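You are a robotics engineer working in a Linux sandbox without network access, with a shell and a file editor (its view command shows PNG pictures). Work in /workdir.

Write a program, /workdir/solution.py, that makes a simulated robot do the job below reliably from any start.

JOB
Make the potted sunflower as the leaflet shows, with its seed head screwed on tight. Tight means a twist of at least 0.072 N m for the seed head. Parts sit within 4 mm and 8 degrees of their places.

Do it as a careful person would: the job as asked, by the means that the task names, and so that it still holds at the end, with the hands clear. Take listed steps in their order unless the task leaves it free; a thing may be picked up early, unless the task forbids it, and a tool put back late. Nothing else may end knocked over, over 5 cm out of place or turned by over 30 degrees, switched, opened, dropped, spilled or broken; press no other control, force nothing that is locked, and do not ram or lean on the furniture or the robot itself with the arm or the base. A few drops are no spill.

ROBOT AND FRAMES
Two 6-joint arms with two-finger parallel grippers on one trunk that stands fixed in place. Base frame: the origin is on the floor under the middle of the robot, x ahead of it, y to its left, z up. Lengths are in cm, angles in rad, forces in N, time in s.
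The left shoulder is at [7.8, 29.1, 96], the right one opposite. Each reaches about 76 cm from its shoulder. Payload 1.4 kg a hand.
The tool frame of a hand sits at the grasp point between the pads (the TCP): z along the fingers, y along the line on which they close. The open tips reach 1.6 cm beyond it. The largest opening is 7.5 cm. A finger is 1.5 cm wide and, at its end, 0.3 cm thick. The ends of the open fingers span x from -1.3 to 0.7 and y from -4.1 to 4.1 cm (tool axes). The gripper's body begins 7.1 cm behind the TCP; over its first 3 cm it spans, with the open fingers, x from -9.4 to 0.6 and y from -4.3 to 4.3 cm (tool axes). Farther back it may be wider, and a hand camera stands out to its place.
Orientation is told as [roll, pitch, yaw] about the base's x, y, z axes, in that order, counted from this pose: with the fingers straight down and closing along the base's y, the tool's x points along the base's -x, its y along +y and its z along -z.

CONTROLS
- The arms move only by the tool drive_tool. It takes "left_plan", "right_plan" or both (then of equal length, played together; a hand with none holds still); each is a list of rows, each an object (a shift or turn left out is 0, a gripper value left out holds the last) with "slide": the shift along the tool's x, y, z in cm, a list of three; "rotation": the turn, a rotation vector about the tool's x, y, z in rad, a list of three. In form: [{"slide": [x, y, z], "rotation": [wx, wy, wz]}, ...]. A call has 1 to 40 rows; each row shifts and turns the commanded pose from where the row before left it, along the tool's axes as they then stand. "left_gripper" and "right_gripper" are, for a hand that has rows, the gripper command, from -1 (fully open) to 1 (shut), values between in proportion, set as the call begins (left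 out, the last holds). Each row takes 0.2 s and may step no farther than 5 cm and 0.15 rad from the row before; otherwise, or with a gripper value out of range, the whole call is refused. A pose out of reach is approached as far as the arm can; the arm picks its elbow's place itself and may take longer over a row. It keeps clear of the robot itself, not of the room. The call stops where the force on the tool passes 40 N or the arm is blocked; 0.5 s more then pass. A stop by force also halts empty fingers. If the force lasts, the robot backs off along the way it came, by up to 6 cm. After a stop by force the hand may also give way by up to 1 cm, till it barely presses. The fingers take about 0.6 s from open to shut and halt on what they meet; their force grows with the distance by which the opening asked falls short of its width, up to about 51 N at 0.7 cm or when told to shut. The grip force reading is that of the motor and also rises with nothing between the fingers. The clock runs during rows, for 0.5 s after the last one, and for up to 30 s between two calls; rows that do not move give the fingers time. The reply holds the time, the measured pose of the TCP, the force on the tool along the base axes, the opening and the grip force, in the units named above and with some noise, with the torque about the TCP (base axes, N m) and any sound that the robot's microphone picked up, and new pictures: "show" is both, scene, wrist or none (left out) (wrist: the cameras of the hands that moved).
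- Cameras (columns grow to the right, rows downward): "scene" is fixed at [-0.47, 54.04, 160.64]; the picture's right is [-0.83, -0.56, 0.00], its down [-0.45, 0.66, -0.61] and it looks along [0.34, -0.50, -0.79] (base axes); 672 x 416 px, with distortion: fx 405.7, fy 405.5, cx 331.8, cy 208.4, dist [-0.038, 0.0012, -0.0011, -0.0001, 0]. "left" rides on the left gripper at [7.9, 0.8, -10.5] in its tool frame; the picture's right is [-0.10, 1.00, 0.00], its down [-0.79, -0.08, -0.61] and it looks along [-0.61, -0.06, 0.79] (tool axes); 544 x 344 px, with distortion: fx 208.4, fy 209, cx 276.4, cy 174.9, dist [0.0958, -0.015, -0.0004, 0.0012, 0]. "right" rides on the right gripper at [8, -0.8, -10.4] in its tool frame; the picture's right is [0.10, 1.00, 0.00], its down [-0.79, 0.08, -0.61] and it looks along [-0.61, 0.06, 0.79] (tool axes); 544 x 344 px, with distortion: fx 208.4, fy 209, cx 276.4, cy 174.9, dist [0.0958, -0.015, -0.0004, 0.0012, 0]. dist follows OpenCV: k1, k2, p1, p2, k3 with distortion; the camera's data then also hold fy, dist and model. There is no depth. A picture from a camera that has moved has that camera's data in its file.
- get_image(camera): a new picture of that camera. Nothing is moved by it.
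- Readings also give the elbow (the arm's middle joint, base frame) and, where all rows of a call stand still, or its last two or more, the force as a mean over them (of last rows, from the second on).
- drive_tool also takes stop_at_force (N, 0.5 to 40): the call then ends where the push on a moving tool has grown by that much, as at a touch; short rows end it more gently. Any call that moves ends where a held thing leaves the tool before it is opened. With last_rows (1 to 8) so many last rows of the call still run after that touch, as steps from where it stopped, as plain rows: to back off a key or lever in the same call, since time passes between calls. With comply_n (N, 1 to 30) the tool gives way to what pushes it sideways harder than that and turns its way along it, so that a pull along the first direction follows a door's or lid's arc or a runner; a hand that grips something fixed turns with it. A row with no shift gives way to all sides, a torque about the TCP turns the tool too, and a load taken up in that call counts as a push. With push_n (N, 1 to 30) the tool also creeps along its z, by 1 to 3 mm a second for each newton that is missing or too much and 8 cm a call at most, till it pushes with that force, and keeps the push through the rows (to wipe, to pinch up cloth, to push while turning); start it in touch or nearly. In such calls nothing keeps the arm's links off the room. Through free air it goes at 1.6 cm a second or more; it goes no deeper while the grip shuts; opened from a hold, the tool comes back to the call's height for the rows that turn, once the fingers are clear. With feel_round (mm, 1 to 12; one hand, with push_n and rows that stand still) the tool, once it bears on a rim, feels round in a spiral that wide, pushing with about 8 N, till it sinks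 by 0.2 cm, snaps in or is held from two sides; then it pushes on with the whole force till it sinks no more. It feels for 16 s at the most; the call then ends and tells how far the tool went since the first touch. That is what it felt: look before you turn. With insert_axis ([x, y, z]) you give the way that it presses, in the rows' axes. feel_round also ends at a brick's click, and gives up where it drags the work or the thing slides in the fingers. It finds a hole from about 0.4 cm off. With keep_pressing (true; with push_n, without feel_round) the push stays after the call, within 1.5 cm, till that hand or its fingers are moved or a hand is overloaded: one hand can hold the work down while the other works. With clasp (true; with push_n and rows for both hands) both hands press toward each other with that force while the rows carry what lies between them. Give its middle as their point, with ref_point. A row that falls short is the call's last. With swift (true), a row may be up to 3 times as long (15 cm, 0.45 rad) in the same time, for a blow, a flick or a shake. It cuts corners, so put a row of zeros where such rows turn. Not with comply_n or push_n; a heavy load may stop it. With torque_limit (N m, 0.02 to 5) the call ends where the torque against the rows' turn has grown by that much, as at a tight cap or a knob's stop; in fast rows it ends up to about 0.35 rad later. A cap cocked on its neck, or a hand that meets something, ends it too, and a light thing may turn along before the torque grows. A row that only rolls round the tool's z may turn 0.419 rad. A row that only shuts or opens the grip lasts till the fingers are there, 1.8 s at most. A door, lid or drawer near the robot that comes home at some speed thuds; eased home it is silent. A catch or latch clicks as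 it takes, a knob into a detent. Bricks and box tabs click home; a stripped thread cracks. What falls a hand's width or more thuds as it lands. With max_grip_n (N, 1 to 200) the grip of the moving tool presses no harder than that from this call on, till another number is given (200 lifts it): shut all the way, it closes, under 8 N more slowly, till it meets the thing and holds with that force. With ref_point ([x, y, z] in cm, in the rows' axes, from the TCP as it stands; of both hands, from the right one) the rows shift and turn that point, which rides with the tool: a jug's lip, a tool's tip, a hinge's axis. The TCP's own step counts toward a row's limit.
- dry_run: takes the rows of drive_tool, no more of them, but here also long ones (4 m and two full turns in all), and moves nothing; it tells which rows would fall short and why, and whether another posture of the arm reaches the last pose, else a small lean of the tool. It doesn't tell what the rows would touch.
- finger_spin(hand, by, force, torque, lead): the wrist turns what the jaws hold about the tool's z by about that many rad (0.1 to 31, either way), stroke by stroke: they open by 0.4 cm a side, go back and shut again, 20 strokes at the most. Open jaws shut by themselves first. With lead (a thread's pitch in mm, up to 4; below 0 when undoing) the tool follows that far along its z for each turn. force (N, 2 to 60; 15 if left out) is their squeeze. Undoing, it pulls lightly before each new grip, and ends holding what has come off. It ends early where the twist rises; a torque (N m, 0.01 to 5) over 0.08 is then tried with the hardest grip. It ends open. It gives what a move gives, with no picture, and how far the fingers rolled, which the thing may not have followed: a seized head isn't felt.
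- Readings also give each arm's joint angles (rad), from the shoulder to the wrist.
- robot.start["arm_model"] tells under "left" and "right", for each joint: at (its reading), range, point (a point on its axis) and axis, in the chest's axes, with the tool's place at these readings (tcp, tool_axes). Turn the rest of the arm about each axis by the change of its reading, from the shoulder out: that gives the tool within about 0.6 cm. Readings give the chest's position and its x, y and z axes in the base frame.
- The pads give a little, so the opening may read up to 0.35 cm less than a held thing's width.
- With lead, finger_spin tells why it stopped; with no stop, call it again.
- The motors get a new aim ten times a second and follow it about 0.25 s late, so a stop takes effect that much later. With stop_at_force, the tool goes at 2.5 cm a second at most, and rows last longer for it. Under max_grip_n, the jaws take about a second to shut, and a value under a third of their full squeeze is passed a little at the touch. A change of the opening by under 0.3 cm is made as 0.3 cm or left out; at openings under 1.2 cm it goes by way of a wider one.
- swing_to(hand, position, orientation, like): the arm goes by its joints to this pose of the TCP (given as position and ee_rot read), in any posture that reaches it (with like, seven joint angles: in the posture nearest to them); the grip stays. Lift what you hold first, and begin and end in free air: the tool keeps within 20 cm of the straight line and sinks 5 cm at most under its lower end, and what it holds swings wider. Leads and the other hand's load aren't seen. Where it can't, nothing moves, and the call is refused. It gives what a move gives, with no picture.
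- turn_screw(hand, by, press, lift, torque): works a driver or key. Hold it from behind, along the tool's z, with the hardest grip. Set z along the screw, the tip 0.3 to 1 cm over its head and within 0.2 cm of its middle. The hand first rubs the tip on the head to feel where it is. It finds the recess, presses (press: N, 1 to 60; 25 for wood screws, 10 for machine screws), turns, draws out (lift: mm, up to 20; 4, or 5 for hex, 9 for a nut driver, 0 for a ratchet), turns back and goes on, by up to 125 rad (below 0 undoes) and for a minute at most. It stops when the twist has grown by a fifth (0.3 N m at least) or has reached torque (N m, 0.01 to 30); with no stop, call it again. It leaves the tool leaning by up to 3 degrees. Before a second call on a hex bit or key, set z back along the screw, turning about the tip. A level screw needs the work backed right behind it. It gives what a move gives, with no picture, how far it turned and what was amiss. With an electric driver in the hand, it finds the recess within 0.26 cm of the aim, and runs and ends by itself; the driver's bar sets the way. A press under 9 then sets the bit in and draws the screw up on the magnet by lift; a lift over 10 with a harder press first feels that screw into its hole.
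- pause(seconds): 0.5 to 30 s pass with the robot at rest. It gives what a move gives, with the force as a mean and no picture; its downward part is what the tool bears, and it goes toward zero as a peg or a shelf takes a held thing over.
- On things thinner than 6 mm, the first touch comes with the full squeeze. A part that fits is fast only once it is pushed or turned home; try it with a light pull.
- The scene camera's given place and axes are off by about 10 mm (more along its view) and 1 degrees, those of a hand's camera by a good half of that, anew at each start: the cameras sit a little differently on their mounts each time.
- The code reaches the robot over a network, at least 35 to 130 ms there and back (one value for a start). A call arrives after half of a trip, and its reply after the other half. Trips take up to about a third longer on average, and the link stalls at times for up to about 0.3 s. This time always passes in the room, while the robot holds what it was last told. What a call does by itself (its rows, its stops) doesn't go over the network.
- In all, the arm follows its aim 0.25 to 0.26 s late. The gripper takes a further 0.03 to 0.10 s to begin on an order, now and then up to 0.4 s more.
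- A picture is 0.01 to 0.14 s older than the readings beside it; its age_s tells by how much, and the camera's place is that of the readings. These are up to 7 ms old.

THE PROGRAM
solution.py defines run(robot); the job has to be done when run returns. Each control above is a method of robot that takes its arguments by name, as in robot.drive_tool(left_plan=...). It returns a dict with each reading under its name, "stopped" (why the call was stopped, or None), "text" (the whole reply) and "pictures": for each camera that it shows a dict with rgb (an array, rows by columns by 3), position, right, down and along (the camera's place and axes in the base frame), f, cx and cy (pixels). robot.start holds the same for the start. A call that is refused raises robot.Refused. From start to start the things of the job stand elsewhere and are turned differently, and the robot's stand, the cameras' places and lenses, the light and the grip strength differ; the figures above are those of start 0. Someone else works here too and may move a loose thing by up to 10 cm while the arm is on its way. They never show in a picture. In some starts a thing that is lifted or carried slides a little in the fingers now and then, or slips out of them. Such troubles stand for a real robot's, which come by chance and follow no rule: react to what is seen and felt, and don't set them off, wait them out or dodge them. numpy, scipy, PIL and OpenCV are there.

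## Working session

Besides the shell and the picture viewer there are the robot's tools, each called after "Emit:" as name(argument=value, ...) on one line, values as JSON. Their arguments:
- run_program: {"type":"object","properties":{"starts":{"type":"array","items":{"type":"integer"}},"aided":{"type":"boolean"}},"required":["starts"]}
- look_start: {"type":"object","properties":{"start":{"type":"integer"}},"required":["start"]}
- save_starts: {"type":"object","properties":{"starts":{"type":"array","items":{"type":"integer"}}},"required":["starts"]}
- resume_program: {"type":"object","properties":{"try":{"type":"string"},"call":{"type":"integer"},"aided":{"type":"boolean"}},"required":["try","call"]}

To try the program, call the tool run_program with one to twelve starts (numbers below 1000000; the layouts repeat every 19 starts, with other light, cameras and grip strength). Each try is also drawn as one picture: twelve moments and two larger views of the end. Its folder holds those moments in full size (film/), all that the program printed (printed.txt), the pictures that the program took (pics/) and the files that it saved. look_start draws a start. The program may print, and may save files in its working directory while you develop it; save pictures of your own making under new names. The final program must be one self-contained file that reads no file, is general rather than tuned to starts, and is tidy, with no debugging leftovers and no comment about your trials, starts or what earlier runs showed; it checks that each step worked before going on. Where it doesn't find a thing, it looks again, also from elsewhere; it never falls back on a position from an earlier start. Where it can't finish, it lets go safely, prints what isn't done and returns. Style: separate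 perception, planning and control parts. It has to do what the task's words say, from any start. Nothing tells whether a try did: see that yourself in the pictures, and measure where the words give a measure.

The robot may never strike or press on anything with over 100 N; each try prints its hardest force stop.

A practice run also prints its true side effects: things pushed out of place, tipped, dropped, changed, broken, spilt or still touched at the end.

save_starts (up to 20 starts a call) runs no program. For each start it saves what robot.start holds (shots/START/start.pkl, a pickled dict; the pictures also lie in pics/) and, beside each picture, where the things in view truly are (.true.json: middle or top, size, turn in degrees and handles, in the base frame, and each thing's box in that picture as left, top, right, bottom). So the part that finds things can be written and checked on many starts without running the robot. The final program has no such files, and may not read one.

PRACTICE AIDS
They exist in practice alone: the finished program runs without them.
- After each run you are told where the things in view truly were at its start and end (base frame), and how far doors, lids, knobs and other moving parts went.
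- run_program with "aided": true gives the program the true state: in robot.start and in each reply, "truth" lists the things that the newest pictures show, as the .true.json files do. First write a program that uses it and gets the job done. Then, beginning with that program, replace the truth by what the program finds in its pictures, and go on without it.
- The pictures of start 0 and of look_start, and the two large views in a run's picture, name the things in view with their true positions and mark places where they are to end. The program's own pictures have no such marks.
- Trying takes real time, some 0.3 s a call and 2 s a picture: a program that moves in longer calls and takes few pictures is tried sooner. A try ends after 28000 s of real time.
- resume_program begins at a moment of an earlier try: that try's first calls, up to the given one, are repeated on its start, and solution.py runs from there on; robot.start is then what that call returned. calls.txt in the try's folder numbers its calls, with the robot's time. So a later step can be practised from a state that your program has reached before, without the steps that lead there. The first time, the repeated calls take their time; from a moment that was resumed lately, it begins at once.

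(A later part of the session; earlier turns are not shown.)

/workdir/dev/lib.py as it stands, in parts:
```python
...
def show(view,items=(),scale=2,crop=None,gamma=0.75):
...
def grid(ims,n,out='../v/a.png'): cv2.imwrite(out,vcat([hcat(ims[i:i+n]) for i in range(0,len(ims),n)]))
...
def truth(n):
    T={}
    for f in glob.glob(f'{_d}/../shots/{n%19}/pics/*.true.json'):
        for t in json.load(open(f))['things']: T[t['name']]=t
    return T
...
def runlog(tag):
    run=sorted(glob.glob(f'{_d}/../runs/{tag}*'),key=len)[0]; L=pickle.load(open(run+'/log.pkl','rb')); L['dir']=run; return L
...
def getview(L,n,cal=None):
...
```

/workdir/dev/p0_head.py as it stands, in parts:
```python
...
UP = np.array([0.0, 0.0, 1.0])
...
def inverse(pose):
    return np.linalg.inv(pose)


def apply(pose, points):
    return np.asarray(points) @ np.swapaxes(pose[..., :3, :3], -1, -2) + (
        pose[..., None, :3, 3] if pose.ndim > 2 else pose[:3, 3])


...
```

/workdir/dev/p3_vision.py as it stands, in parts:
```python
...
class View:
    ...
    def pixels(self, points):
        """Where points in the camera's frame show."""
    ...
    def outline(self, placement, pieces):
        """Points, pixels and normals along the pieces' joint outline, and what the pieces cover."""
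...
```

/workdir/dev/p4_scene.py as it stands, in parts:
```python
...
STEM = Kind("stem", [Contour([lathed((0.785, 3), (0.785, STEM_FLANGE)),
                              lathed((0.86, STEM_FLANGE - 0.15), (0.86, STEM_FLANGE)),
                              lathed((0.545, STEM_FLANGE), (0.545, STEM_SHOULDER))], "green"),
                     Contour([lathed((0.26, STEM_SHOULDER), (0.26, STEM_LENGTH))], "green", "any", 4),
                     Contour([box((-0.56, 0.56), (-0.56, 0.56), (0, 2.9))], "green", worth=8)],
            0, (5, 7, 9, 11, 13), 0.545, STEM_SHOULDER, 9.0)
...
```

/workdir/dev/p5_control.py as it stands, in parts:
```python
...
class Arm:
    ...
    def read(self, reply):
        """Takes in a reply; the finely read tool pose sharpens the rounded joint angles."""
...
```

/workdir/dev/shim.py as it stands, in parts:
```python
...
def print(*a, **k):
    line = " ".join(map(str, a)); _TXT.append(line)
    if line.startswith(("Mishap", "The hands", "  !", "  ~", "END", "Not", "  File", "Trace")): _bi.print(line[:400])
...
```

```bash
cd /workdir/dev; cat x_drop.py; cat ../runs/039_start70/out.txt | cut -c1-220 | head -90; cat /tmp/j.py; cat /tmp/v.py
```

```text
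_rng=[None]; _dropped=set()
_travel=Body.travel; _present=Job.present; _NOW=[None]
def _present2(self,arm,kind):
    if _rng[0] is None: _rng[0]=np.random.default_rng(int(1e4*abs(self.body.robot.start['right_position'][1]+self.body.robot.start['left_position'][0]))+_SEED)
    if kind not in _dropped:
        _dropped.add(kind)
        if _rng[0].random()<_PD.get(kind,0.5): _NOW[0]=(arm,kind,_rng[0].uniform(0.05,0.95))
    return _present(self,arm,kind)
Job.present=_present2
def _travel2(self,routes,speed=3.0):
    if _NOW[0] and _NOW[0][0] in routes:
        arm,kind,f=_NOW[0]; _NOW[0]=None
        c=np.array([arm.q,*routes[arm]]); s=np.r_[0,np.cumsum(length(np.diff(c,axis=0))+1e-9)]
        mid=np.array([np.interp(f*s[-1],s,j) for j in c.T]); k=int(np.searchsorted(s,f*s[-1]))
        _travel(self,{arm:[*c[1:k],mid]})
        print('  ! TEST DROP',kind.name,self.robot.n,round(f,2),_JOB[0].scene.carried(arm)[:3,3])
        w=arm.held_width; self.set_opening({arm:min(arm.opening+2,7.5)}); self.set_opening({arm:0.0},25); arm.held_width=w
        return _travel(self,{arm:list(c[k:])})
    return _travel(self,routes,speed)
Body.travel=_travel2
_SEED=0; _PD={STEM:1.0}
fingers [  7.79   0.8  -10.06] [  7.81   0.6  -10.18] [0.6  0.66 0.68 0.38 0.76 0.96 0.76]
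fingers [  7.77  -0.74 -10.19] [ 7.72 -0.66 -9.98] [0.94 0.7  0.53 0.35 0.44 0.82 0.37]
search pot [([54.1, 11.7, 74.8], 0.01, 0.92), ([59.3, 13.5, 75.0], 0.0, 0.11)]
search stem [([51.4, -20.6, 75.7], 0.01, 0.91), ([53.2, -21.0, 76.4], 0.01, 0.43), ([47.9, -23.8, 76.4], 1.5, 0.3)]
search leaf pair [([40.4, -24.9, 75.8], 0.04, 0.92), ([60.2, 46.8, 74.8], 0.26, 0.33), ([60.0, 46.7, 74.8], 0.23, 0.32)]
search calyx [([33.6, 25.6, 75.3], 0.28, 0.93), ([58.2, 49.3, 75.1], 0.34, 0.38), ([58.3, 49.4, 75.0], 0.34, 0.36)]
search large petal ring [([36.3, 50.7, 75.4], 0.01, 0.82)]
search small petal ring [([52.2, -10.7, 75.8], 0.02, 0.84)]
search seed head [([35.3, 37.8, 75.1], 0.08, 0.98), ([66.2, 61.2, 75.7], 0.51, 0.46), ([66.2, 61.2, 75.6], 0.54, 0.45)]
step 0 done: call 22 clock [28.7] cpu 7
pinch [(array([ 4. ,  6.5, -1.9]), array([41.84, 13.08, 78.13])), (array([ 3.8, -4.6, -0.7]), array([42.11,  4.21, 78.32]))]
pull to [38.59  8.7  75.  ]
take stem right 5.5 0.8
  pick 2 [ 0.04 -0.1  -0.15] [-2.2  0.   0.4]
  corner [-0.35 -0.01  8.97] 0.96
  ! TEST DROP stem 48 0.91 [36.98  6.76 85.74]
  wide 54 0.41 0.41
foot [np.float64(0.59), np.float64(0.58), np.float64(0.63), np.float64(0.66), np.float64(0.63), np.float64(0.42)] [np.float64(0.13), np.float64(0.41), np.float64(0.6), np.float64(0.71), np.float64(0.81), np.float64(1.51)
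  wide 56 0.42 0.47
line 56 [0.84 0.87] 2.95 [-0.03  0.1  -0.01]
  wide 59 0.37 0.49
line 59 [0.27 0.32] 2.41 [ 0.02 -0.03 -0.22]
Mishap: a part slipped out of the right hand.
search pot [([36.5, -9.3, 74.9], 0.01, 0.84)]
search stem [([54.5, -35.4, 76.2], 1.53, 0.36), ([40.8, -41.7, 76.0], 1.5, 0.33), ([34.0, -29.5, 75.8], 0.01, 0.18)]
search stem [([54.5, -35.4, 76.2], 1.53, 0.36), ([40.8, -41.7, 76.0], 1.5, 0.33), ([34.0, -29.5, 75.8], 0.01, 0.18)]
search stem [([56.2, 47.9, 77.3], 1.91, 0.46), ([54.2, -35.5, 76.5], 1.57, 0.38), ([40.6, -41.6, 76.1], 1.49, 0.35)]
search stem [([54.3, -35.4, 76.6], 1.66, 0.32), ([57.6, 44.6, 76.7], 1.79, 0.25), ([42.2, -41.3, 75.5], 1.41, 0.24)]
search stem [([54.0, -34.9, 76.3], 1.5, 0.32), ([41.8, -41.9, 76.6], 1.61, 0.23), ([57.7, 44.7, 76.9], 1.84, 0.2)]
search stem [([54.0, -34.9, 76.3], 1.5, 0.32), ([41.8, -41.9, 76.6], 1.61, 0.23), ([34.0, 35.6, 76.2], 1.49, 0.18)]
search stem [([54.0, -34.9, 76.3], 1.5, 0.32), ([41.8, -41.9, 76.6], 1.61, 0.23), ([33.6, 19.8, 76.6], 1.76, 0.2)]
search stem [([54.0, -34.9, 76.3], 1.5, 0.32), ([41.8, -41.9, 76.6], 1.61, 0.23), ([21.5, -30.0, 76.2], 1.56, 0.17)]
search stem [([54.0, -34.9, 76.3], 1.5, 0.32), ([33.2, 20.9, 76.7], 1.9, 0.29), ([41.8, -41.9, 76.6], 1.61, 0.23)]
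Mishap: the stem is nowhere to be seen.
  ! 104 stopped in row 14 (right hand): the held thing left the tool; the commanded pose is now the measured one []
  ~ 104 heard: thud, thud
Mishap: the right arm was stopped on its way.
search pot [([36.6, -9.3, 74.9], 0.01, 0.92)]
search stem [([56.3, 49.0, 76.9], 2.06, 0.56), ([54.6, -35.5, 75.9], 1.51, 0.36), ([41.7, -41.5, 76.3], 1.59, 0.33)]
Mishap: neither hand can take the stem to its seat.
search pot [([36.5, -9.3, 74.8], 0.01, 0.93)]
search stem [([54.8, -35.6, 75.8], 1.5, 0.37), ([41.8, -41.8, 76.1], 1.59, 0.32), ([51.6, -63.5, 75.9], 0.0, 0.23)]
search stem [([54.8, -35.6, 75.8], 1.5, 0.37), ([41.8, -41.8, 76.1], 1.59, 0.32), ([51.6, -63.5, 75.9], 0.0, 0.23)]
search stem [([41.1, -42.1, 76.1], 1.5, 0.35), ([54.6, -35.5, 76.0], 1.49, 0.34), ([57.8, 44.8, 76.8], 1.86, 0.24)]
search stem [([54.2, -34.9, 76.0], 1.51, 0.3), ([41.9, -41.8, 76.6], 1.62, 0.26), ([39.2, -52.1, 76.3], 1.56, 0.25)]
search stem [([53.9, -34.8, 76.3], 1.5, 0.29), ([41.9, -42.0, 76.6], 1.61, 0.26), ([57.6, 44.3, 76.9], 1.82, 0.21)]
search stem [([53.9, -34.8, 76.3], 1.5, 0.29), ([41.9, -42.0, 76.6], 1.61, 0.26), ([46.0, -40.6, 75.7], 1.23, 0.16)]
search stem [([53.9, -34.8, 76.3], 1.5, 0.29), ([41.9, -42.0, 76.6], 1.61, 0.26), ([43.9, -38.6, 76.3], 1.7, 0.22)]
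search stem [([53.9, -34.8, 76.3], 1.5, 0.29), ([41.9, -42.0, 76.6], 1.61, 0.26), ([26.8, 29.8, 76.4], 1.57, 0.24)]
search stem [([53.9, -34.8, 76.3], 1.5, 0.29), ([41.9, -42.0, 76.6], 1.61, 0.26), ([26.8, 29.8, 76.4], 1.57, 0.24)]
Mishap: the stem is nowhere to be seen.
search pot [([36.5, -9.3, 74.9], 0.01, 0.93)]
search stem [([54.2, -35.4, 76.2], 1.53, 0.34), ([42.1, -41.0, 76.7], 1.71, 0.29), ([51.6, 47.1, 75.8], 0.0, 0.26)]
search stem [([54.2, -35.4, 76.2], 1.53, 0.34), ([42.1, -41.0, 76.7], 1.71, 0.29), ([51.6, 47.1, 75.8], 0.0, 0.26)]
search stem [([54.6, -35.5, 76.0], 1.5, 0.34), ([41.0, -42.0, 75.9], 1.48, 0.33), ([32.7, 20.8, 77.5], 1.99, 0.23)]
search stem [([54.2, -35.3, 76.6], 1.63, 0.33), ([57.5, 44.8, 76.6], 1.78, 0.27), ([41.5, -41.4, 75.9], 1.52, 0.25)]
search stem [([54.1, -34.9, 76.3], 1.51, 0.3), ([41.8, -41.8, 76.5], 1.6, 0.24), ([57.6, 44.5, 77.1], 1.86, 0.2)]
search stem [([54.1, -34.9, 76.3], 1.51, 0.3), ([41.8, -41.8, 76.5], 1.6, 0.24), ([32.6, 20.5, 77.6], 2.0, 0.19)]
search stem [([54.1, -34.9, 76.3], 1.51, 0.3), ([41.8, -41.8, 76.5], 1.6, 0.24), ([44.0, -38.5, 76.4], 1.72, 0.22)]
search stem [([54.1, -34.9, 76.3], 1.51, 0.3), ([41.8, -41.8, 76.5], 1.6, 0.24), ([44.0, -38.5, 76.4], 1.72, 0.22)]
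search stem [([54.1, -34.9, 76.3], 1.51, 0.3), ([41.8, -41.8, 76.5], 1.6, 0.24), ([44.0, -38.5, 76.4], 1.72, 0.22)]
Mishap: the stem is nowhere to be seen.
search pot [([36.5, -9.3, 74.9], 0.01, 0.92)]
search stem [([54.3, 48.7, 75.9], 0.0, 0.36), ([54.2, -35.5, 76.2], 1.54, 0.32), ([41.7, -40.9, 76.6], 1.68, 0.29)]
search stem [([54.3, 48.7, 75.9], 0.0, 0.36), ([54.2, -35.5, 76.2], 1.54, 0.32), ([41.7, -40.9, 76.6], 1.68, 0.29)]
search stem [([54.3, -35.5, 76.3], 1.55, 0.33), ([40.8, -41.8, 76.0], 1.49, 0.32), ([58.3, 44.9, 77.0], 1.97, 0.29)]
search stem [([54.1, -35.3, 76.6], 1.6, 0.29), ([41.4, -41.3, 76.0], 1.53, 0.25), ([43.7, -38.8, 76.5], 1.54, 0.22)]
search stem [([53.9, -34.9, 76.3], 1.49, 0.29), ([41.8, -41.9, 76.6], 1.61, 0.26), ([57.7, 44.5, 77.0], 1.83, 0.19)]
search stem [([53.9, -34.9, 76.3], 1.49, 0.29), ([41.8, -41.9, 76.6], 1.61, 0.26), ([57.5, 44.7, 76.9], 1.81, 0.19)]
search stem [([53.9, -34.9, 76.3], 1.49, 0.29), ([41.8, -41.9, 76.6], 1.61, 0.26), ([44.0, -38.8, 76.2], 1.7, 0.21)]
search stem [([53.9, -34.9, 76.3], 1.49, 0.29), ([41.8, -41.9, 76.6], 1.61, 0.26), ([26.8, 29.8, 76.5], 1.6, 0.21)]
search stem [([53.9, -34.9, 76.3], 1.49, 0.29), ([41.8, -41.9, 76.6], 1.61, 0.26), ([26.8, 29.8, 76.5], 1.6, 0.21)]
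Mishap: the stem is nowhere to be seen.
search pot [([36.5, -9.3, 74.9], 0.01, 0.93)]
search stem [([57.2, 47.1, 76.8], 2.04, 0.46), ([54.6, -35.4, 76.0], 1.47, 0.35), ([41.7, -40.8, 76.7], 1.68, 0.28)]
search stem [([57.2, 47.1, 76.8], 2.04, 0.46), ([54.6, -35.4, 76.0], 1.47, 0.35), ([41.7, -40.8, 76.7], 1.68, 0.28)]
search stem [([54.1, -35.4, 76.4], 1.49, 0.35), ([40.8, -41.7, 76.2], 1.5, 0.28), ([33.1, 21.7, 76.8], 1.98, 0.22)]
search stem [([54.3, -34.8, 76.1], 1.52, 0.31), ([42.0, -42.0, 76.6], 1.61, 0.3), ([57.3, 44.3, 76.6], 1.76, 0.24)]
search stem [([54.0, -34.9, 76.3], 1.5, 0.3), ([41.6, -41.8, 76.8], 1.61, 0.26), ([57.5, 44.5, 77.1], 1.85, 0.21)]
search stem [([54.0, -34.9, 76.3], 1.5, 0.3), ([41.6, -41.8, 76.8], 1.61, 0.26), ([32.9, 21.0, 77.2], 1.99, 0.18)]
search stem [([54.0, -34.9, 76.3], 1.5, 0.3), ([33.3, 20.8, 77.0], 1.91, 0.27), ([41.6, -41.8, 76.8], 1.61, 0.26)]
search stem [([54.0, -34.9, 76.3], 1.5, 0.3), ([33.3, 20.8, 77.0], 1.91, 0.27), ([41.6, -41.8, 76.8], 1.61, 0.26)]
search stem [([54.0, -34.9, 76.3], 1.5, 0.3), ([33.3, 20.8, 77.0], 1.91, 0.27), ([41.6, -41.8, 76.8], 1.61, 0.26)]
Mishap: the stem is nowhere to be seen.
Traceback (most recent call last):
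  File "solution.py", line 2208, in run
    t = _time.process_time(); step()
                              ~~~~^^
  File "solution.py", line 2101, in persist
    raise Trouble(f"it kept going wrong with the {kind.name}")
exec(open('/workdir/dev/lib.py').read())
import sys
L=runlog(sys.argv[1]); a,b,arm=int(sys.argv[2]),int(sys.argv[3]),sys.argv[4]
for c in L['calls']:
    r=c['reply']
    if a<=c['n']<=b and c['name']!='get_image': print(c['n'],c['rows'],r['clock'],r[arm+'_position'],np.array(r[arm+'_joint angles'])[[0,1,3,4,5,6]],'F',r[arm+'_ft_force'])
exec(open('/workdir/dev/lib.py').read())
import sys
L=runlog(sys.argv[1]); a,b=int(sys.argv[2]),int(sys.argv[3]); st=int(sys.argv[4]) if len(sys.argv)>4 else 1
ims=[]
for e in [e for e in L['views'] if a<=e['n']<=b][::st]:
    v=getview(L,e['n']); im=show(v,[],1); cv2.putText(im,'%d %s'%(e['n'],e['arm']),(5,20),0,0.6,(255,255,255),2); ims.append(im)
    print(e['n'],e['arm'],{k[:9]:(t['centre'],t['yaw'],t.get('tilt')) for k,t in e['truth'].items() if t['call']>=e['n']-1 and k in NAMES and k in sys.argv[5:] })
grid(ims[:9],3)
```

```bash
cd /workdir/dev; cat > /tmp/k.py <<'E'
exec(open('/workdir/dev/lib.py').read())
import sys
L=runlog(sys.argv[1]); a,b,arm=int(sys.argv[2]),int(sys.argv[3]),sys.argv[4]
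for c in L['calls']:
    r=c['reply']
    if a<=c['n']<=b and c['name']!='get_image': print(c['n'],c['rows'],r['clock'],r[arm+'_position'],'W',r[arm+'_grip_width'],'F',r[arm+'_ft_force'],r.get('stopped'))
E
python3 /tmp/k.py 039_start70 44 72 right; python3 /tmp/v.py 039_start70 52 66 1 stem; cat lib.py | head -60
```

```text
45 4 110.6 [51.32, -20.42, 86.35] W 0.96 F [-1.4, 0.0, 1.0] None
47 12 113.9 [51.15, -20.56, 90.86] W 0.96 F [-0.5, 0.2, -0.3] None
48 22 119.2 [37.32, 7.29, 97.21] W 0.96 F [-1.0, -1.5, -0.2] None
49 4 120.8 [37.49, 7.51, 97.53] W 2.96 F [-1.4, -2.0, -1.2] None
50 4 123.3 [37.46, 7.59, 97.57] W 0.6 F [-1.3, -2.5, 0.1] None
51 4 124.7 [38.67, 9.07, 97.56] W 0.6 F [-1.1, -1.2, -0.5] None
52 16 128.6 [38.8, 9.27, 97.31] W 0.6 F [-1.4, -0.7, -0.6] None
57 8 132.0 [41.2, 10.53, 96.85] W 0.6 F [-1.4, -2.2, 1.9] None
60 6 134.9 [41.07, 9.86, 95.98] W 0.0 F [1.9, 0.3, 3.9] None
61 29 141.4 [26.43, -33.1, 101.87] W 0.0 F [0.5, -0.7, 0.6] None
62 16 145.2 [26.39, -33.09, 101.85] W 0.0 F [1.6, 0.8, -0.1] None
63 9 147.7 [26.37, -33.12, 101.83] W 0.0 F [1.5, 0.4, 0.6] None
65 9 150.4 [30.29, -30.18, 99.49] W 0.0 F [-1.9, 0.3, -1.4] None
67 14 154.0 [30.3, -30.18, 99.49] W 0.0 F [-0.7, -0.7, -0.4] None
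69 14 157.6 [28.14, -13.48, 100.45] W 0.0 F [0.1, -1.0, 0.1] None
71 16 162.4 [28.15, -13.44, 100.49] W 0.0 F [1.1, -0.5, -0.1] None
72 16 166.3 [26.56, -33.21, 102.21] W 0.0 F [1.1, 0.9, 1.2] None
53 left {}
54 right {}
55 left {}
56 right {}
58 left {}
59 right {}
64 left {}
66 right {}
import os,pickle,glob,json,time
from scipy.optimize import least_squares
_d='/workdir/dev'
for _f in sorted(glob.glob(_d+'/p[0-9]_*.py')):
    if 'tmp' not in _f: exec(compile(open(_f).read(),_f,'exec'))
np.set_printoptions(precision=3,suppress=True,linewidth=170)
def load(path):
    S,L=pickle.load(open(path,'rb')); A={n:Arm(S,n) for n in ('left','right')}; V=[]
    for l in L:
        a=A[l['arm']]; a.q=l['q']; a.opening=l['opening']; v=View(l['pic'],a); v.log=l; V.append(v)
    return S,A,V
def show(view,items=(),scale=2,crop=None,gamma=0.75):
    "items: (pixels,colour)"
    im=(255*np.clip(view.rgb[...,::-1],0,1)**gamma).astype(np.uint8)
    x0,y0,x1,y1=crop or (0,0,im.shape[1],im.shape[0]); x0=max(int(x0),0); y0=max(int(y0),0)
    im=im[y0:int(y1),x0:int(x1)]
    if im.size==0: return np.zeros((10,10,3),np.uint8)
    im=cv2.resize(im,None,fx=scale,fy=scale,interpolation=cv2.INTER_CUBIC)
    for px,c in items:
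        for p in px:
            if np.all(np.abs(p)<5000): cv2.circle(im,tuple(np.int32(((p-[x0,y0]+0.5)*scale-0.5)*8)),8,c,-1,cv2.LINE_AA,3)
    return im[::-1,::-1].copy()
def hcat(ims):
    H=max(i.shape[0] for i in ims); return np.hstack([cv2.copyMakeBorder(i,0,H-i.shape[0],0,3,0) for i in ims])
def vcat(ims):
    W=max(i.shape[1] for i in ims); return np.vstack([cv2.copyMakeBorder(i,0,3,0,W-i.shape[1],0) for i in ims])
def grid(ims,n,out='../v/a.png'): cv2.imwrite(out,vcat([hcat(ims[i:i+n]) for i in range(0,len(ims),n)]))
def nudged_own(P,x): return P@frame(turn(x[3:6]),x[:3])
def hulldist(view,placement,pieces,px):
    "signed pixel distance of points to the union"
    best=np.full(len(px),1e9)
    for piece in pieces:
        p=view.pixels(apply(placement,piece)); loc=apply(placement,piece); fl=loc[:,:2]/loc[:,2:]
        o=cv2.convexHull(np.float32(fl*200),returnPoints=False)[:,0]; h=fl[o]*200; s=np.roll(h,-1,0)-h; n=unit(s)@[[0,-1],[1,0]]
        best=np.minimum(best,(px@n.T-np.sum(h*n,1)).max(1))
    return best
def undist(view,px):
    K=np.array([[view.focal[0],0,view.centre[0]],[0,view.focal[1],view.centre[1]],[0,0,1]])
    return cv2.undistortPoints(px[:,None].astype(float),K,view.distortion)[:,0]*200
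NAMES={'plaster-filled flower pot':POT,'sunflower stem':STEM,'leaf pair':LEAVES,'calyx':CALYX,'large petal ring':LARGE_RING,'small petal ring':SMALL_RING,'seed head':SEED_HEAD}
def truth(n):
    T={}
    for f in glob.glob(f'{_d}/../shots/{n%19}/pics/*.true.json'):
        for t in json.load(open(f))['things']: T[t['name']]=t
    return T
class FakeRobot:
    def __init__(s,n): s.start=pickle.load(open(f'{_d}/../shots/{n}/start.pkl','rb'))
def world(n):
    b=Body(FakeRobot(n)); sc=Scene(); T=truth(n)
    for name,k in NAMES.items():
        t=T[name]; sc.seen[k]=Sighting(upright([*t['centre'][:2],max(t['foot_top_z'][0],t['centre'][2]-t['size'][2]/2)],np.radians(t['yaw'])),np.eye(6))
    sc.boards=[upright([*T[k]['centre'][:2],75],np.radians(T[k]['yaw'])) for k in ('petal board','stem board')]
    sc.keep_off_leaflet()
    for a in b.arms: a.opening=0
    pl=Planner(b,sc)
    for a in b.arms: a.q=pl.home[a]
    return b,sc,pl
def hpr(P):
    z=P[:3,2]; h=heading_of(z); p=np.arccos(-z[2]); R=hand_frame(0.,h,p)[:3,:3].T@P[:3,:3]; return np.round([h,p,np.arctan2(R[1,0],R[0,0])],2)
def runlog(tag):
```

View /workdir/v/a.png

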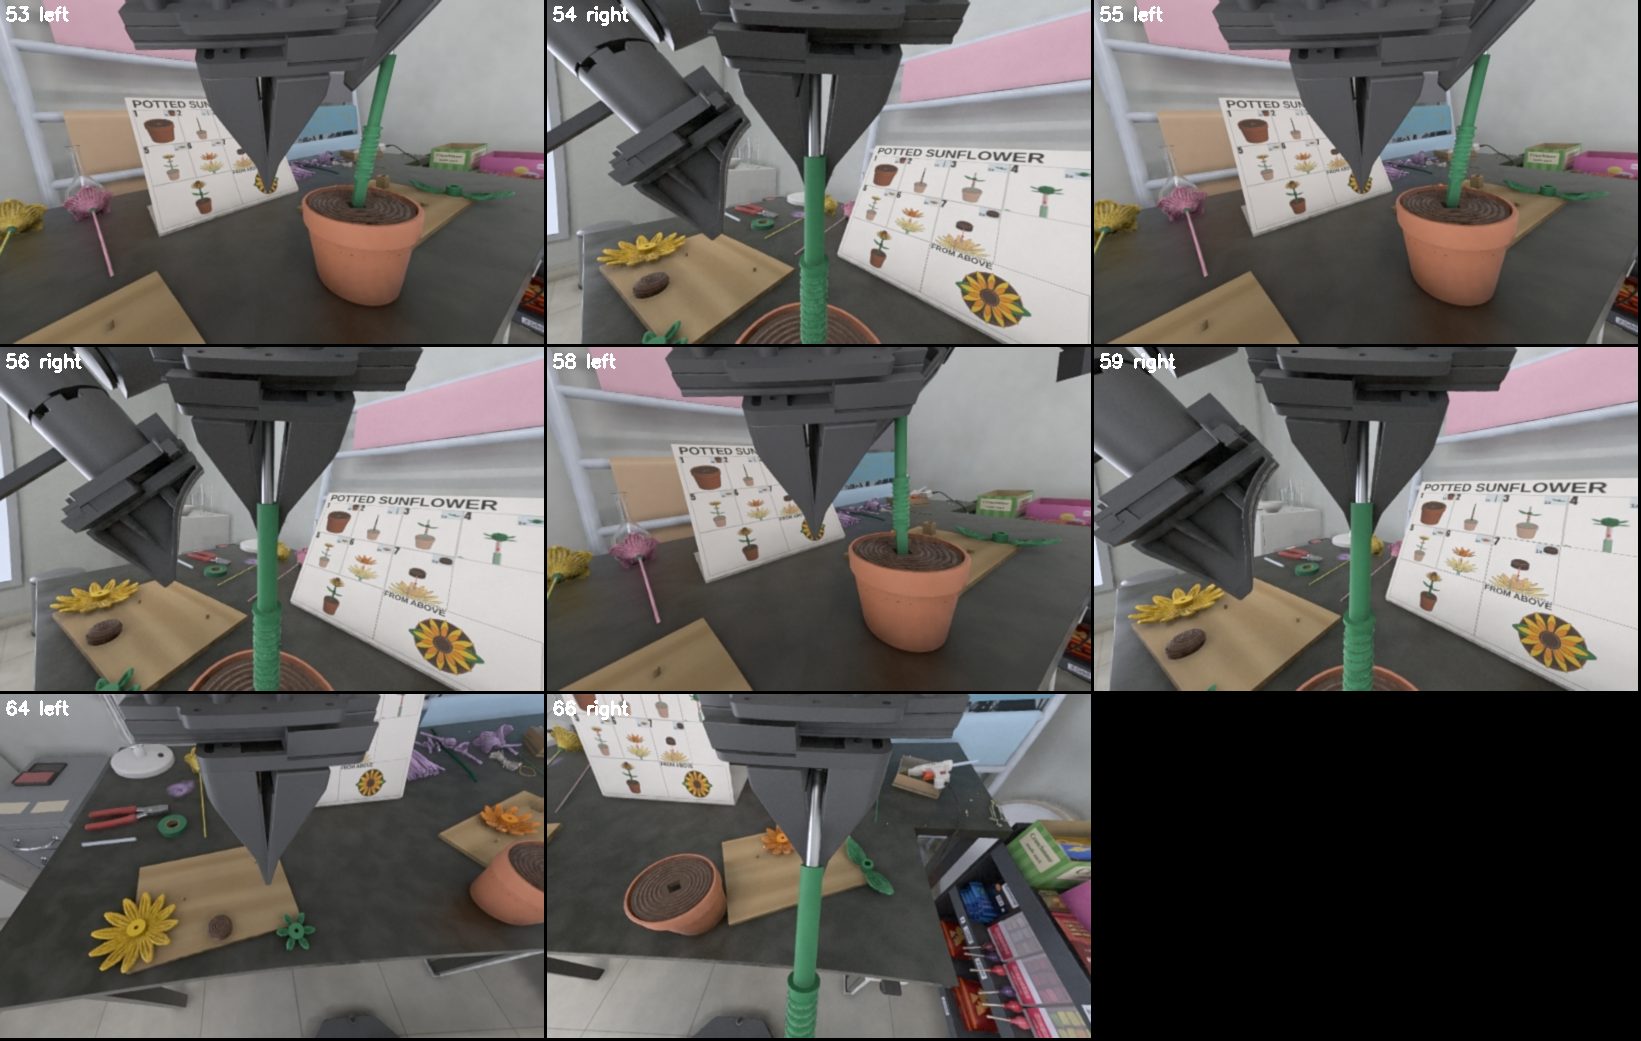

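```bash
cd /workdir/dev; grep -h "search stem" ../runs/039_start6*/out.txt | cut -c1-150; cat replay.py; cat shim.py; cat sm.sh
```

```text
search stem [([47.8, -41.5, 75.8], 0.01, 0.9), ([49.8, -41.6, 76.1], 0.01, 0.48), ([43.0, -16.7, 76.2], 1.49, 0.26)]
search stem [([39.8, -11.7, 76.2], 1.64, 0.91), ([40.7, -17.6, 77.0], 1.72, 0.3), ([34.4, -29.9, 76.3], 1.49, 0.28)]
search stem [([43.4, -3.6, 75.8], 0.0, 0.45), ([42.7, -16.8, 76.6], 1.64, 0.3), ([34.7, -29.2, 75.9], 1.46, 0.27)]
search stem [([48.8, -30.3, 75.7], 0.0, 0.89), ([51.0, -31.8, 75.8], 0.02, 0.4), ([42.5, -28.7, 76.1], 1.48, 0.29)]
search stem [([48.6, -14.4, 76.3], 1.47, 0.85), ([42.4, -28.9, 76.6], 1.69, 0.43), ([34.5, -41.3, 76.1], 1.47, 0.4)]
search stem [([37.5, -36.6, 75.8], 0.01, 0.87), ([72.4, -43.1, 76.0], 1.61, 0.43), ([57.9, -41.4, 75.9], 1.58, 0.39)]
search stem [([41.2, -38.1, 76.3], 1.62, 0.94), ([51.2, -28.0, 76.0], 1.52, 0.65), ([73.0, -42.6, 76.1], 1.55, 0.54)]
search stem [([34.2, -45.5, 75.7], 0.01, 0.45), ([36.1, -48.0, 75.8], 0.01, 0.45), ([72.8, -47.1, 75.7], 1.58, 0.35)]
search stem [([35.9, -47.9, 75.8], 0.01, 0.53), ([43.4, -58.1, 76.2], 1.4, 0.51), ([34.1, -45.4, 75.8], 0.01, 0.49)]
search stem [([35.9, -47.9, 75.8], 0.01, 0.53), ([43.4, -58.1, 76.2], 1.4, 0.51), ([34.1, -45.4, 75.8], 0.01, 0.49)]
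search stem [([35.9, -47.9, 75.8], 0.01, 0.53), ([43.4, -58.1, 76.2], 1.4, 0.51), ([34.1, -45.4, 75.8], 0.01, 0.49)]
search stem [([35.3, -47.1, 75.8], 0.01, 0.74), ([43.4, -58.0, 78.0], 1.51, 0.46), ([35.3, -47.3, 77.3], 1.44, 0.37)]
search stem [([37.5, -31.9, 76.9], 1.67, 0.92), ([31.0, -44.7, 75.7], 1.51, 0.37), ([16.3, -44.2, 76.0], 1.52, 0.37)]
search stem [([36.7, -11.7, 75.8], 0.0, 0.45), ([58.0, -45.9, 76.0], 1.55, 0.4), ([37.0, -2.4, 75.8], 0.0, 0.3)]
"""replay(tag, upto, src=None): runs a try's own program offline on its logged replies; gives (globals, job, sent)"""
import pickle,glob,os,cv2,numpy as np
class Stop(BaseException): pass
def replay(tag,upto,src=None):
    run=sorted(glob.glob(f'/workdir/runs/{tag}*'),key=len)[0]; L=pickle.load(open(run+'/log.pkl','rb'))
    F=sorted([f for f in glob.glob(run+'/pics/*.png') if 'scene' not in f],key=lambda f:int(os.path.basename(f).split('_')[0]))
    F=dict(zip([v['n'] for v in L['views']],F[len(F)-len(L['views']):])); V={v['n']:v for v in L['views']}; sent={}
    class R:
        start=L['start']; n=0
        class Refused(Exception): pass
        def call(s,name,k):
            c=L['calls'][s.n]; s.n+=1; sent[s.n]=k
            assert c['name']==name,(s.n,name,c['name'])
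            if s.n>upto: raise Stop
            r=dict(c['reply'])
            if name=='get_image': r['pictures']={k['camera']:dict(V[s.n]['pic'],rgb=cv2.imread(F[s.n])[...,::-1])}
            return r
        def drive_tool(s,**k): return s.call('drive_tool',k)
        def get_image(s,**k): return s.call('get_image',k)
    G={'__name__':'sol'}; import sys,types; m=types.ModuleType('sol'); sys.modules['sol']=m; G=m.__dict__
    exec(compile(open(src or run+'/solution.py').read(),'solution.py','exec'),G); G['_dump']=lambda job:b''
    os.chdir('/tmp')
    for hook in HOOKS: hook(G)
    try: G['run'](R())
    except Stop: pass
    return G,G['_JOB'][0],sent
HOOKS=[]


# ---------------------------------------------------------------- development shim (not in the final file)
import pickle as _pk, traceback as _tb, base64 as _b64, zlib as _zl, time as _time
np.set_printoptions(precision=2, suppress=True, linewidth=170)
import builtins as _bi
_TXT = []
def print(*a, **k):
    line = " ".join(map(str, a)); _TXT.append(line)
    if line.startswith(("Mishap", "The hands", "  !", "  ~", "END", "Not", "  File", "Trace")): _bi.print(line[:400])
_LOG = {"views": [], "fits": [], "calls": [], "ckpt": {}}
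_NAMES = {'plaster-filled flower pot': POT, 'sunflower stem': STEM, 'leaf pair': LEAVES, 'calyx': CALYX,
          'large petal ring': LARGE_RING, 'small petal ring': SMALL_RING, 'seed head': SEED_HEAD}
_KINDS = {k: v for k, v in globals().items() if isinstance(v, Kind)}
_KNAME = {v: k for k, v in _KINDS.items()}
class _Proxy:
    def __init__(s, robot, n=0): s._r = robot; s.start = robot.start; s.Refused = robot.Refused; s.n = n; s.truth = {}; s.last = robot.start
    def __getattr__(s, name):
        f = getattr(s._r, name)
        def g(*a, **k):
            r = f(*a, **k); s.n += 1; s.last = r
            tr = r.get("truth")
            if tr:
                for t in (tr["things"] if isinstance(tr, dict) else tr): s.truth[t["name"]] = dict(t, call=s.n)
            _LOG["calls"].append(dict(n=s.n, name=name, args={x: y for x, y in k.items() if "plan" not in x}, rows=max([len(y) for x, y in k.items() if "plan" in x] + [0]),
                
                reply={x: y for x, y in r.items() if x not in ("pictures", "arm_model")}))
            if r.get("stopped") or "out of reach" in r["text"]: print("  !", s.n, r.get("stopped"), [l[:150] for l in r["text"].split("\n") if "reach" in l])
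            for l in r["text"].split("\n"):
                if "sound" in l.lower() or "heard" in l.lower(): print("  ~", s.n, l[:150])
            return r
        return g
_JOB = [None]
def _cal(a): return dict(offsets=a.offsets.copy(), mount=a.mount.copy(), grip=a.grip.copy(), q=a.q.copy(), opening=a.opening, way=a.way.copy(), drift=a.drift.copy(), stand=a.stand.copy())
_look = Body.look
def _look2(self, arm):
    v = _look(self, arm); v.n = self.robot.n
    p = self.robot.last["pictures"][arm.name]
    _LOG["views"].append(dict(n=v.n, arm=arm.name, pic={k: x for k, x in p.items() if k != "rgb"}, arms={a.name: _cal(a) for a in self.arms},
                              truth={k: dict(t) for k, t in self.robot.truth.items()},
                              held={a.name: (_KNAME[h[0]], h[1]) for a, h in _JOB[0].scene.held.items()}))
    return v
Body.look = _look2
_mt = measure_together
def measure_together(things, cameras, reaches, riders=()):
    r = _mt(things, cameras, reaches, riders)
    d = lambda T: {_KNAME.get(x, x.name): (y.pose.copy(), y.covariance.copy(), y.support if len(y.outlines) else 0) for x, y in T.items()}
    nm = lambda x: _KNAME[x] if isinstance(x, Kind) else x.n
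    _LOG["fits"].append(dict(things=d(things), views=[v.n for v in cameras], slack=list(cameras.values()), reaches=reaches, riders=[(nm(a), nm(b)) for a, b in riders],
                             found=d(r[0]), cameras=[v.camera for v in cameras], cams=list(r[1].values()), per={_KNAME[x]: [(round(float(o.sum())), len(o)) for o in y.outlines] for x, y in r[0].items()}, at=_JOB[0].body.robot.n))
    return r
class _P(_pk.Pickler):
    def persistent_id(s, o):
        if isinstance(o, Kind): return _KNAME[o]
        if isinstance(o, _Proxy): return "robot"
        if isinstance(o, type) and o.__name__ in globals() and globals()[o.__name__] is o and o.__module__ == Kind.__module__: return "cls:" + o.__name__
def _dump(job):
    import io; f = io.BytesIO(); _P(f, 2).dump(job); return f.getvalue()
def _load(data, robot):
    import io
    class U(_pk.Unpickler):
        def persistent_load(s, i): return robot if i == "robot" else globals()[i[4:] if i.startswith("cls:") else i]
    return U(io.BytesIO(data)).load()
def run(robot):
    if _RESUME:
        first, n, data = _RESUME; robot = _Proxy(robot, n); job = _load(_zl.decompress(_b64.b64decode(data)), robot)
    else:
        first = 0; robot = _Proxy(robot); job = Job(robot)
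        _LOG["start"] = {k: ({c: {x: y for x, y in p.items() if x != "rgb"} for c, p in v.items()} if k == "pictures" else v) for k, v in robot.start.items()}
    _JOB[0] = job
    try:
        for i, step in enumerate(job.steps().values()):
            if i < first: continue
            _LOG["ckpt"][i] = (robot.n, _dump(job))
            if i >= _STOP: break
            t = _time.process_time(); step()
            print("step", i, "done: call", robot.n, "clock", [c["reply"]["clock"] for c in _LOG["calls"] if "clock" in c["reply"]][-1:], "cpu %.0f" % (_time.process_time() - t))
        _extra(job)
    except Exception:
        _TXT.append(_tb.format_exc()); print("END", _tb.format_exc().splitlines()[-1], [l.strip()[-30:] for l in _tb.format_exc().splitlines() if "File" in l][-3:])
        try: job.stand_down()
        except Exception: _TXT.append(_tb.format_exc()); print("END stand_down failed")
    _LOG["ckpt"]["end"] = (robot.n, _dump(job))
    open("out.txt", "w").write("\n".join(_TXT) + "\n"); print("END", [l for l in _TXT if l.startswith("step")][-1:], [l for l in _TXT if l.startswith("tight")])
    _pk.dump(_LOG, open("log.pkl", "wb"))
def _extra(job): pass
#!/bin/bash
# summary of a run's out.txt
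for d in /workdir/runs/$1*; do echo "== $(basename $d)"; grep -v "^line\|^search\|^fingers\|^foot\|^stroke\|^  pick\|^  corner\|^pinch\|^pull\|^check\|^dip\|^take\|^step\|^stem\|^  File\|^    \|^Traceback\|^$\|^<run" $d/out.txt | cut -c1-130; echo "dips $(grep -c '^dip' $d/out.txt) lines $(grep -c '^line' $d/out.txt) $(grep '^step' $d/out.txt | awk '{printf "%s ", $5}')"; done
```

```bash
cd /workdir/dev; sed -n 60,140p lib.py; cat /tmp/r6.py
```

```text
def runlog(tag):
    run=sorted(glob.glob(f'{_d}/../runs/{tag}*'),key=len)[0]; L=pickle.load(open(run+'/log.pkl','rb')); L['dir']=run; return L
_S0=None
def arms_of(cal,start):
    A={}
    for n,c in cal.items():
        a=Arm(start,n); a.__dict__.update({k:np.copy(x) if isinstance(x,np.ndarray) else x for k,x in c.items()}); A[n]=a
    return A
def startof(L):
    if 'start' in L: return L['start']
    n=L['dir'].split('start')[-1]
    for r in sorted(glob.glob(f'{_d}/../runs/*_start{n}/log.pkl'))[::-1]:
        M=pickle.load(open(r,'rb'))
        if isinstance(M,dict) and 'start' in M: L['start']=M['start']; return M['start']
def getview(L,n,cal=None):
    e=[v for v in L['views'] if v['n']==n][0]; A=arms_of(e['arms'],startof(L))
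    if cal:
        for k,a in A.items(): a.offsets,a.mount,a.grip,a.stand=cal[k]['offsets'],cal[k]['mount'],cal[k]['grip'],cal[k].get('stand',np.eye(4))
    a=A[e['arm']]; o=A['left' if e['arm']=='right' else 'right']
    F=sorted([f for f in glob.glob(L['dir']+'/pics/*.png') if 'scene' not in f],key=lambda f:int(os.path.basename(f).split('_')[0]))
    f=F[len(F)-len(L['views'])+[v['n'] for v in L['views']].index(n)]; assert e['arm'] in f
    v=View(dict(e['pic'],rgb=cv2.imread(f)[...,::-1]),a); v.n=n; v.log=e; v.other=o
    v.hide(a.grip,fingers(a.opening)+[PALM]); v.hide(inverse(v.camera)@o.pose,fingers(o.opening)+HAND_BODY); return v
KINDS={k:v for k,v in list(globals().items()) if isinstance(v,Kind)}
def fitpics(L,ats,scale=4,w=70,h=50,up=0.5,draw=True,which=-1):
    ims=[]
    for f in [f for f in L['fits'] if f['at'] in ats]:
        for n,cam in zip(f['views'],f['cams']):
            v=getview(L,n); it=[]
            for (k,(P,C,s)),col in zip(f['found'].items(),((255,255,0),(255,0,255),(0,0,255),(0,255,255),(255,0,0),(255,255,255),(0,255,0))):
                for c in KINDS[k].contours: it.append((v.outline(inverse(cam)@P,c.pieces)[1],col))
            c=v.pixels(apply(inverse(cam)@list(f['found'].values())[which][0],up*UP)); ims.append(show(v,it if draw else [],scale,(c[0]-w,c[1]-h,c[0]+w,c[1]+h)))
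    return ims
def fitlist(L,a=0,b=1e9,last=2):
    for f in L['fits']:
        if a<=f['at']<=b:
            F=list(f['found'].items()); F=[x for i,x in enumerate(F) if x[0]=='STEM' or i>=len(F)-last+1]
            print(f['at'],*['%s %s %s %.2f'%(k[:5],P[:3,3].round(2),P[:2,2].round(3),s) for k,(P,C,s) in F],*[(c-d)[:3,3].round(2) for c,d in zip(f['cams'],f['cameras'])])
def calls(L,a,b,arm):
    for c in L['calls']:
        r=c['reply']
        if a<=c['n']<=b and c['name']!='get_image': print(c['n'],c['rows'],r['clock'],r[arm+'_position'],r[arm+'_grip_width'],'F',r[arm+'_ft_force'],'M',r[arm+'_moment'])
def loadjob(L,step):
    import io
    class U(pickle.Unpickler):
        def persistent_load(s,i): return None if i=='robot' else globals()[i[4:] if i.startswith('cls:') else i]
    return U(io.BytesIO(L['ckpt'][step][1])).load()
def refit(L,f,**kw):
    V={n:getview(L,n) for n in f['views']}
    for v,c in zip(V.values(),f['cameras']): v.arm.drift=c@inverse(v.camera)@v.arm.drift
    things={KINDS[k]:Sighting(P,C) for k,(P,C,s) in f['things'].items()}
    nm=lambda x: KINDS[x] if isinstance(x,str) else V[x]
    return measure_together(things,{v:kw.get('slack',1)*s for v,s in zip(V.values(),f['slack'])},kw.get('reaches',f['reaches']),[(nm(a),nm(b)) for a,b in f['riders']])
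def world2(n,upto=None):
    b,sc,pl=world(n); T=truth(n)
    for name,k in NAMES.items():
        if k in (POT,STEM): continue
        s=sc.seen[k]; tilt=np.radians(T[name].get('tilt',0))
        if tilt>0.03:
            mid=np.array(T[name]['centre']); places=[apply(inverse(bd),mid)[:2] for bd in sc.boards]
            be=min((bd[:3,:2]@(p-np.clip(p,-BOARD_HALVES+0.3,BOARD_HALVES-0.3)) for bd,p in zip(sc.boards,places)),key=length)
            R=turn(np.cross(UP,unit(be))*tilt)@s.pose[:3,:3]; s.pose=frame(R,mid-R[:,2]*T[name]['size'][2]/2)
    sc.fixtures.append((sc.seen[STEM].pose, (1.1, 1.1), 0.0, 2.7))
    for k in SEATS:
        if upto is None: break
        if not (sc.built and pl.reach_to(sc.seen[POT].point)<51):
            pull,_=pl.pull()
            if length(pull)>1.5:
                for x in (POT,*sc.built): sc.seen[x].pose=shifted(sc.seen[x].pose,pull)
        if k is upto: break
        sc.seen[k]=Sighting(sc.mate(k)@upright(SEATS[k]*UP,1.57*(k is LEAVES)),np.eye(6)); sc.built.append(k)
    return b,sc,pl
import sys
exec(open('/workdir/dev/lib.py').read())
import builtins
for d in sorted(glob.glob('/workdir/runs/03[123]*'))[int(sys.argv[1])::2]:
    tag=os.path.basename(d); L=runlog(tag); job=loadjob(L,1); sc=job.scene
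    cal={a.name:dict(offsets=a.offsets,mount=a.mount,grip=a.grip,stand=a.stand) for a in job.body.arms}
    V=[getview(L,v['n'],cal) for v in L['views'] if 10<v['n']<=22]
    out=[]; _p=builtins.print; print=lambda *a,**k:None
    for k in SEATS:
        old=sc.seen[k]; ok=job.seek(k,V); s=sc.seen[k]
        out.append('%.2f>%.2f d%.1f'%(old.support,s.support,length(old.point-s.point)) if ok else 'NONE')
    print=_p; print(tag,len(V),*out,sep=' | ')
```

```bash
cd /workdir/dev; cat > /tmp/s68.py <<'E'
exec(open('/workdir/dev/lib.py').read())
L=runlog('039_start68')
fs=[f for f in L['fits'] if f['at']==22 and 'STEM' in f['things']]
for f in fs: print(f['views'],f['things']['STEM'][0][:3,3],f['found']['STEM'][0][:3,3],f['found']['STEM'][2],f['per'])
ims=[]
for f in fs[:2]:
    for n,cam in zip(f['views'],f['cams']):
        v=getview(L,n); P=f['found']['STEM'][0]
        it=[(v.outline(inverse(cam)@P,c.pieces)[1],(0,0,255)) for c in STEM.contours]
        c=v.pixels(apply(inverse(cam)@P,8*UP)); im=show(v,it,2,(c[0]-95,c[1]-95,c[0]+95,c[1]+95)); cv2.putText(im,'%d %s'%(n,v.arm.name),(5,20),0,0.6,(255,255,255),2); ims.append(im)
grid(ims,4)
print(truth(68)['sunflower stem'])
E
python3 /tmp/s68.py
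```

```text
[13, 12, 15, 16] [ 35.8 -47.6  75.8] [ 36.134 -47.998  75.85 ] 0.4492300345403392 {'STEM': [(37, 71), (0, 0), (0, 11), (0, 0)]}
[13, 12, 15, 16] [ 38.2 -50.6  75.8] [ 38.72  -51.162  75.745] 0.2736728475207374 {'STEM': [(23, 74), (0, 0), (0, 10), (0, 0)]}
[13, 15, 12, 16] [ 26.5 -40.7  75.8] [ 26.364 -40.691  75.733] 0.0 {'STEM': [(0, 70), (0, 55), (0, 0), (0, 0)]}
[13, 12, 15, 16] [ 33.4 -44.9  75.8] [ 34.183 -45.478  75.698] 0.4534254221222069 {'STEM': [(36, 70), (0, 0), (0, 9), (0, 0)]}
{'name': 'sunflower stem', 'centre': [35.0, -47.5, 85.6], 'size': [1.7, 1.7, 19.6], 'yaw': -93.0, 'tilt': 0, 'foot_top_z': [75.8, 95.4]}
```

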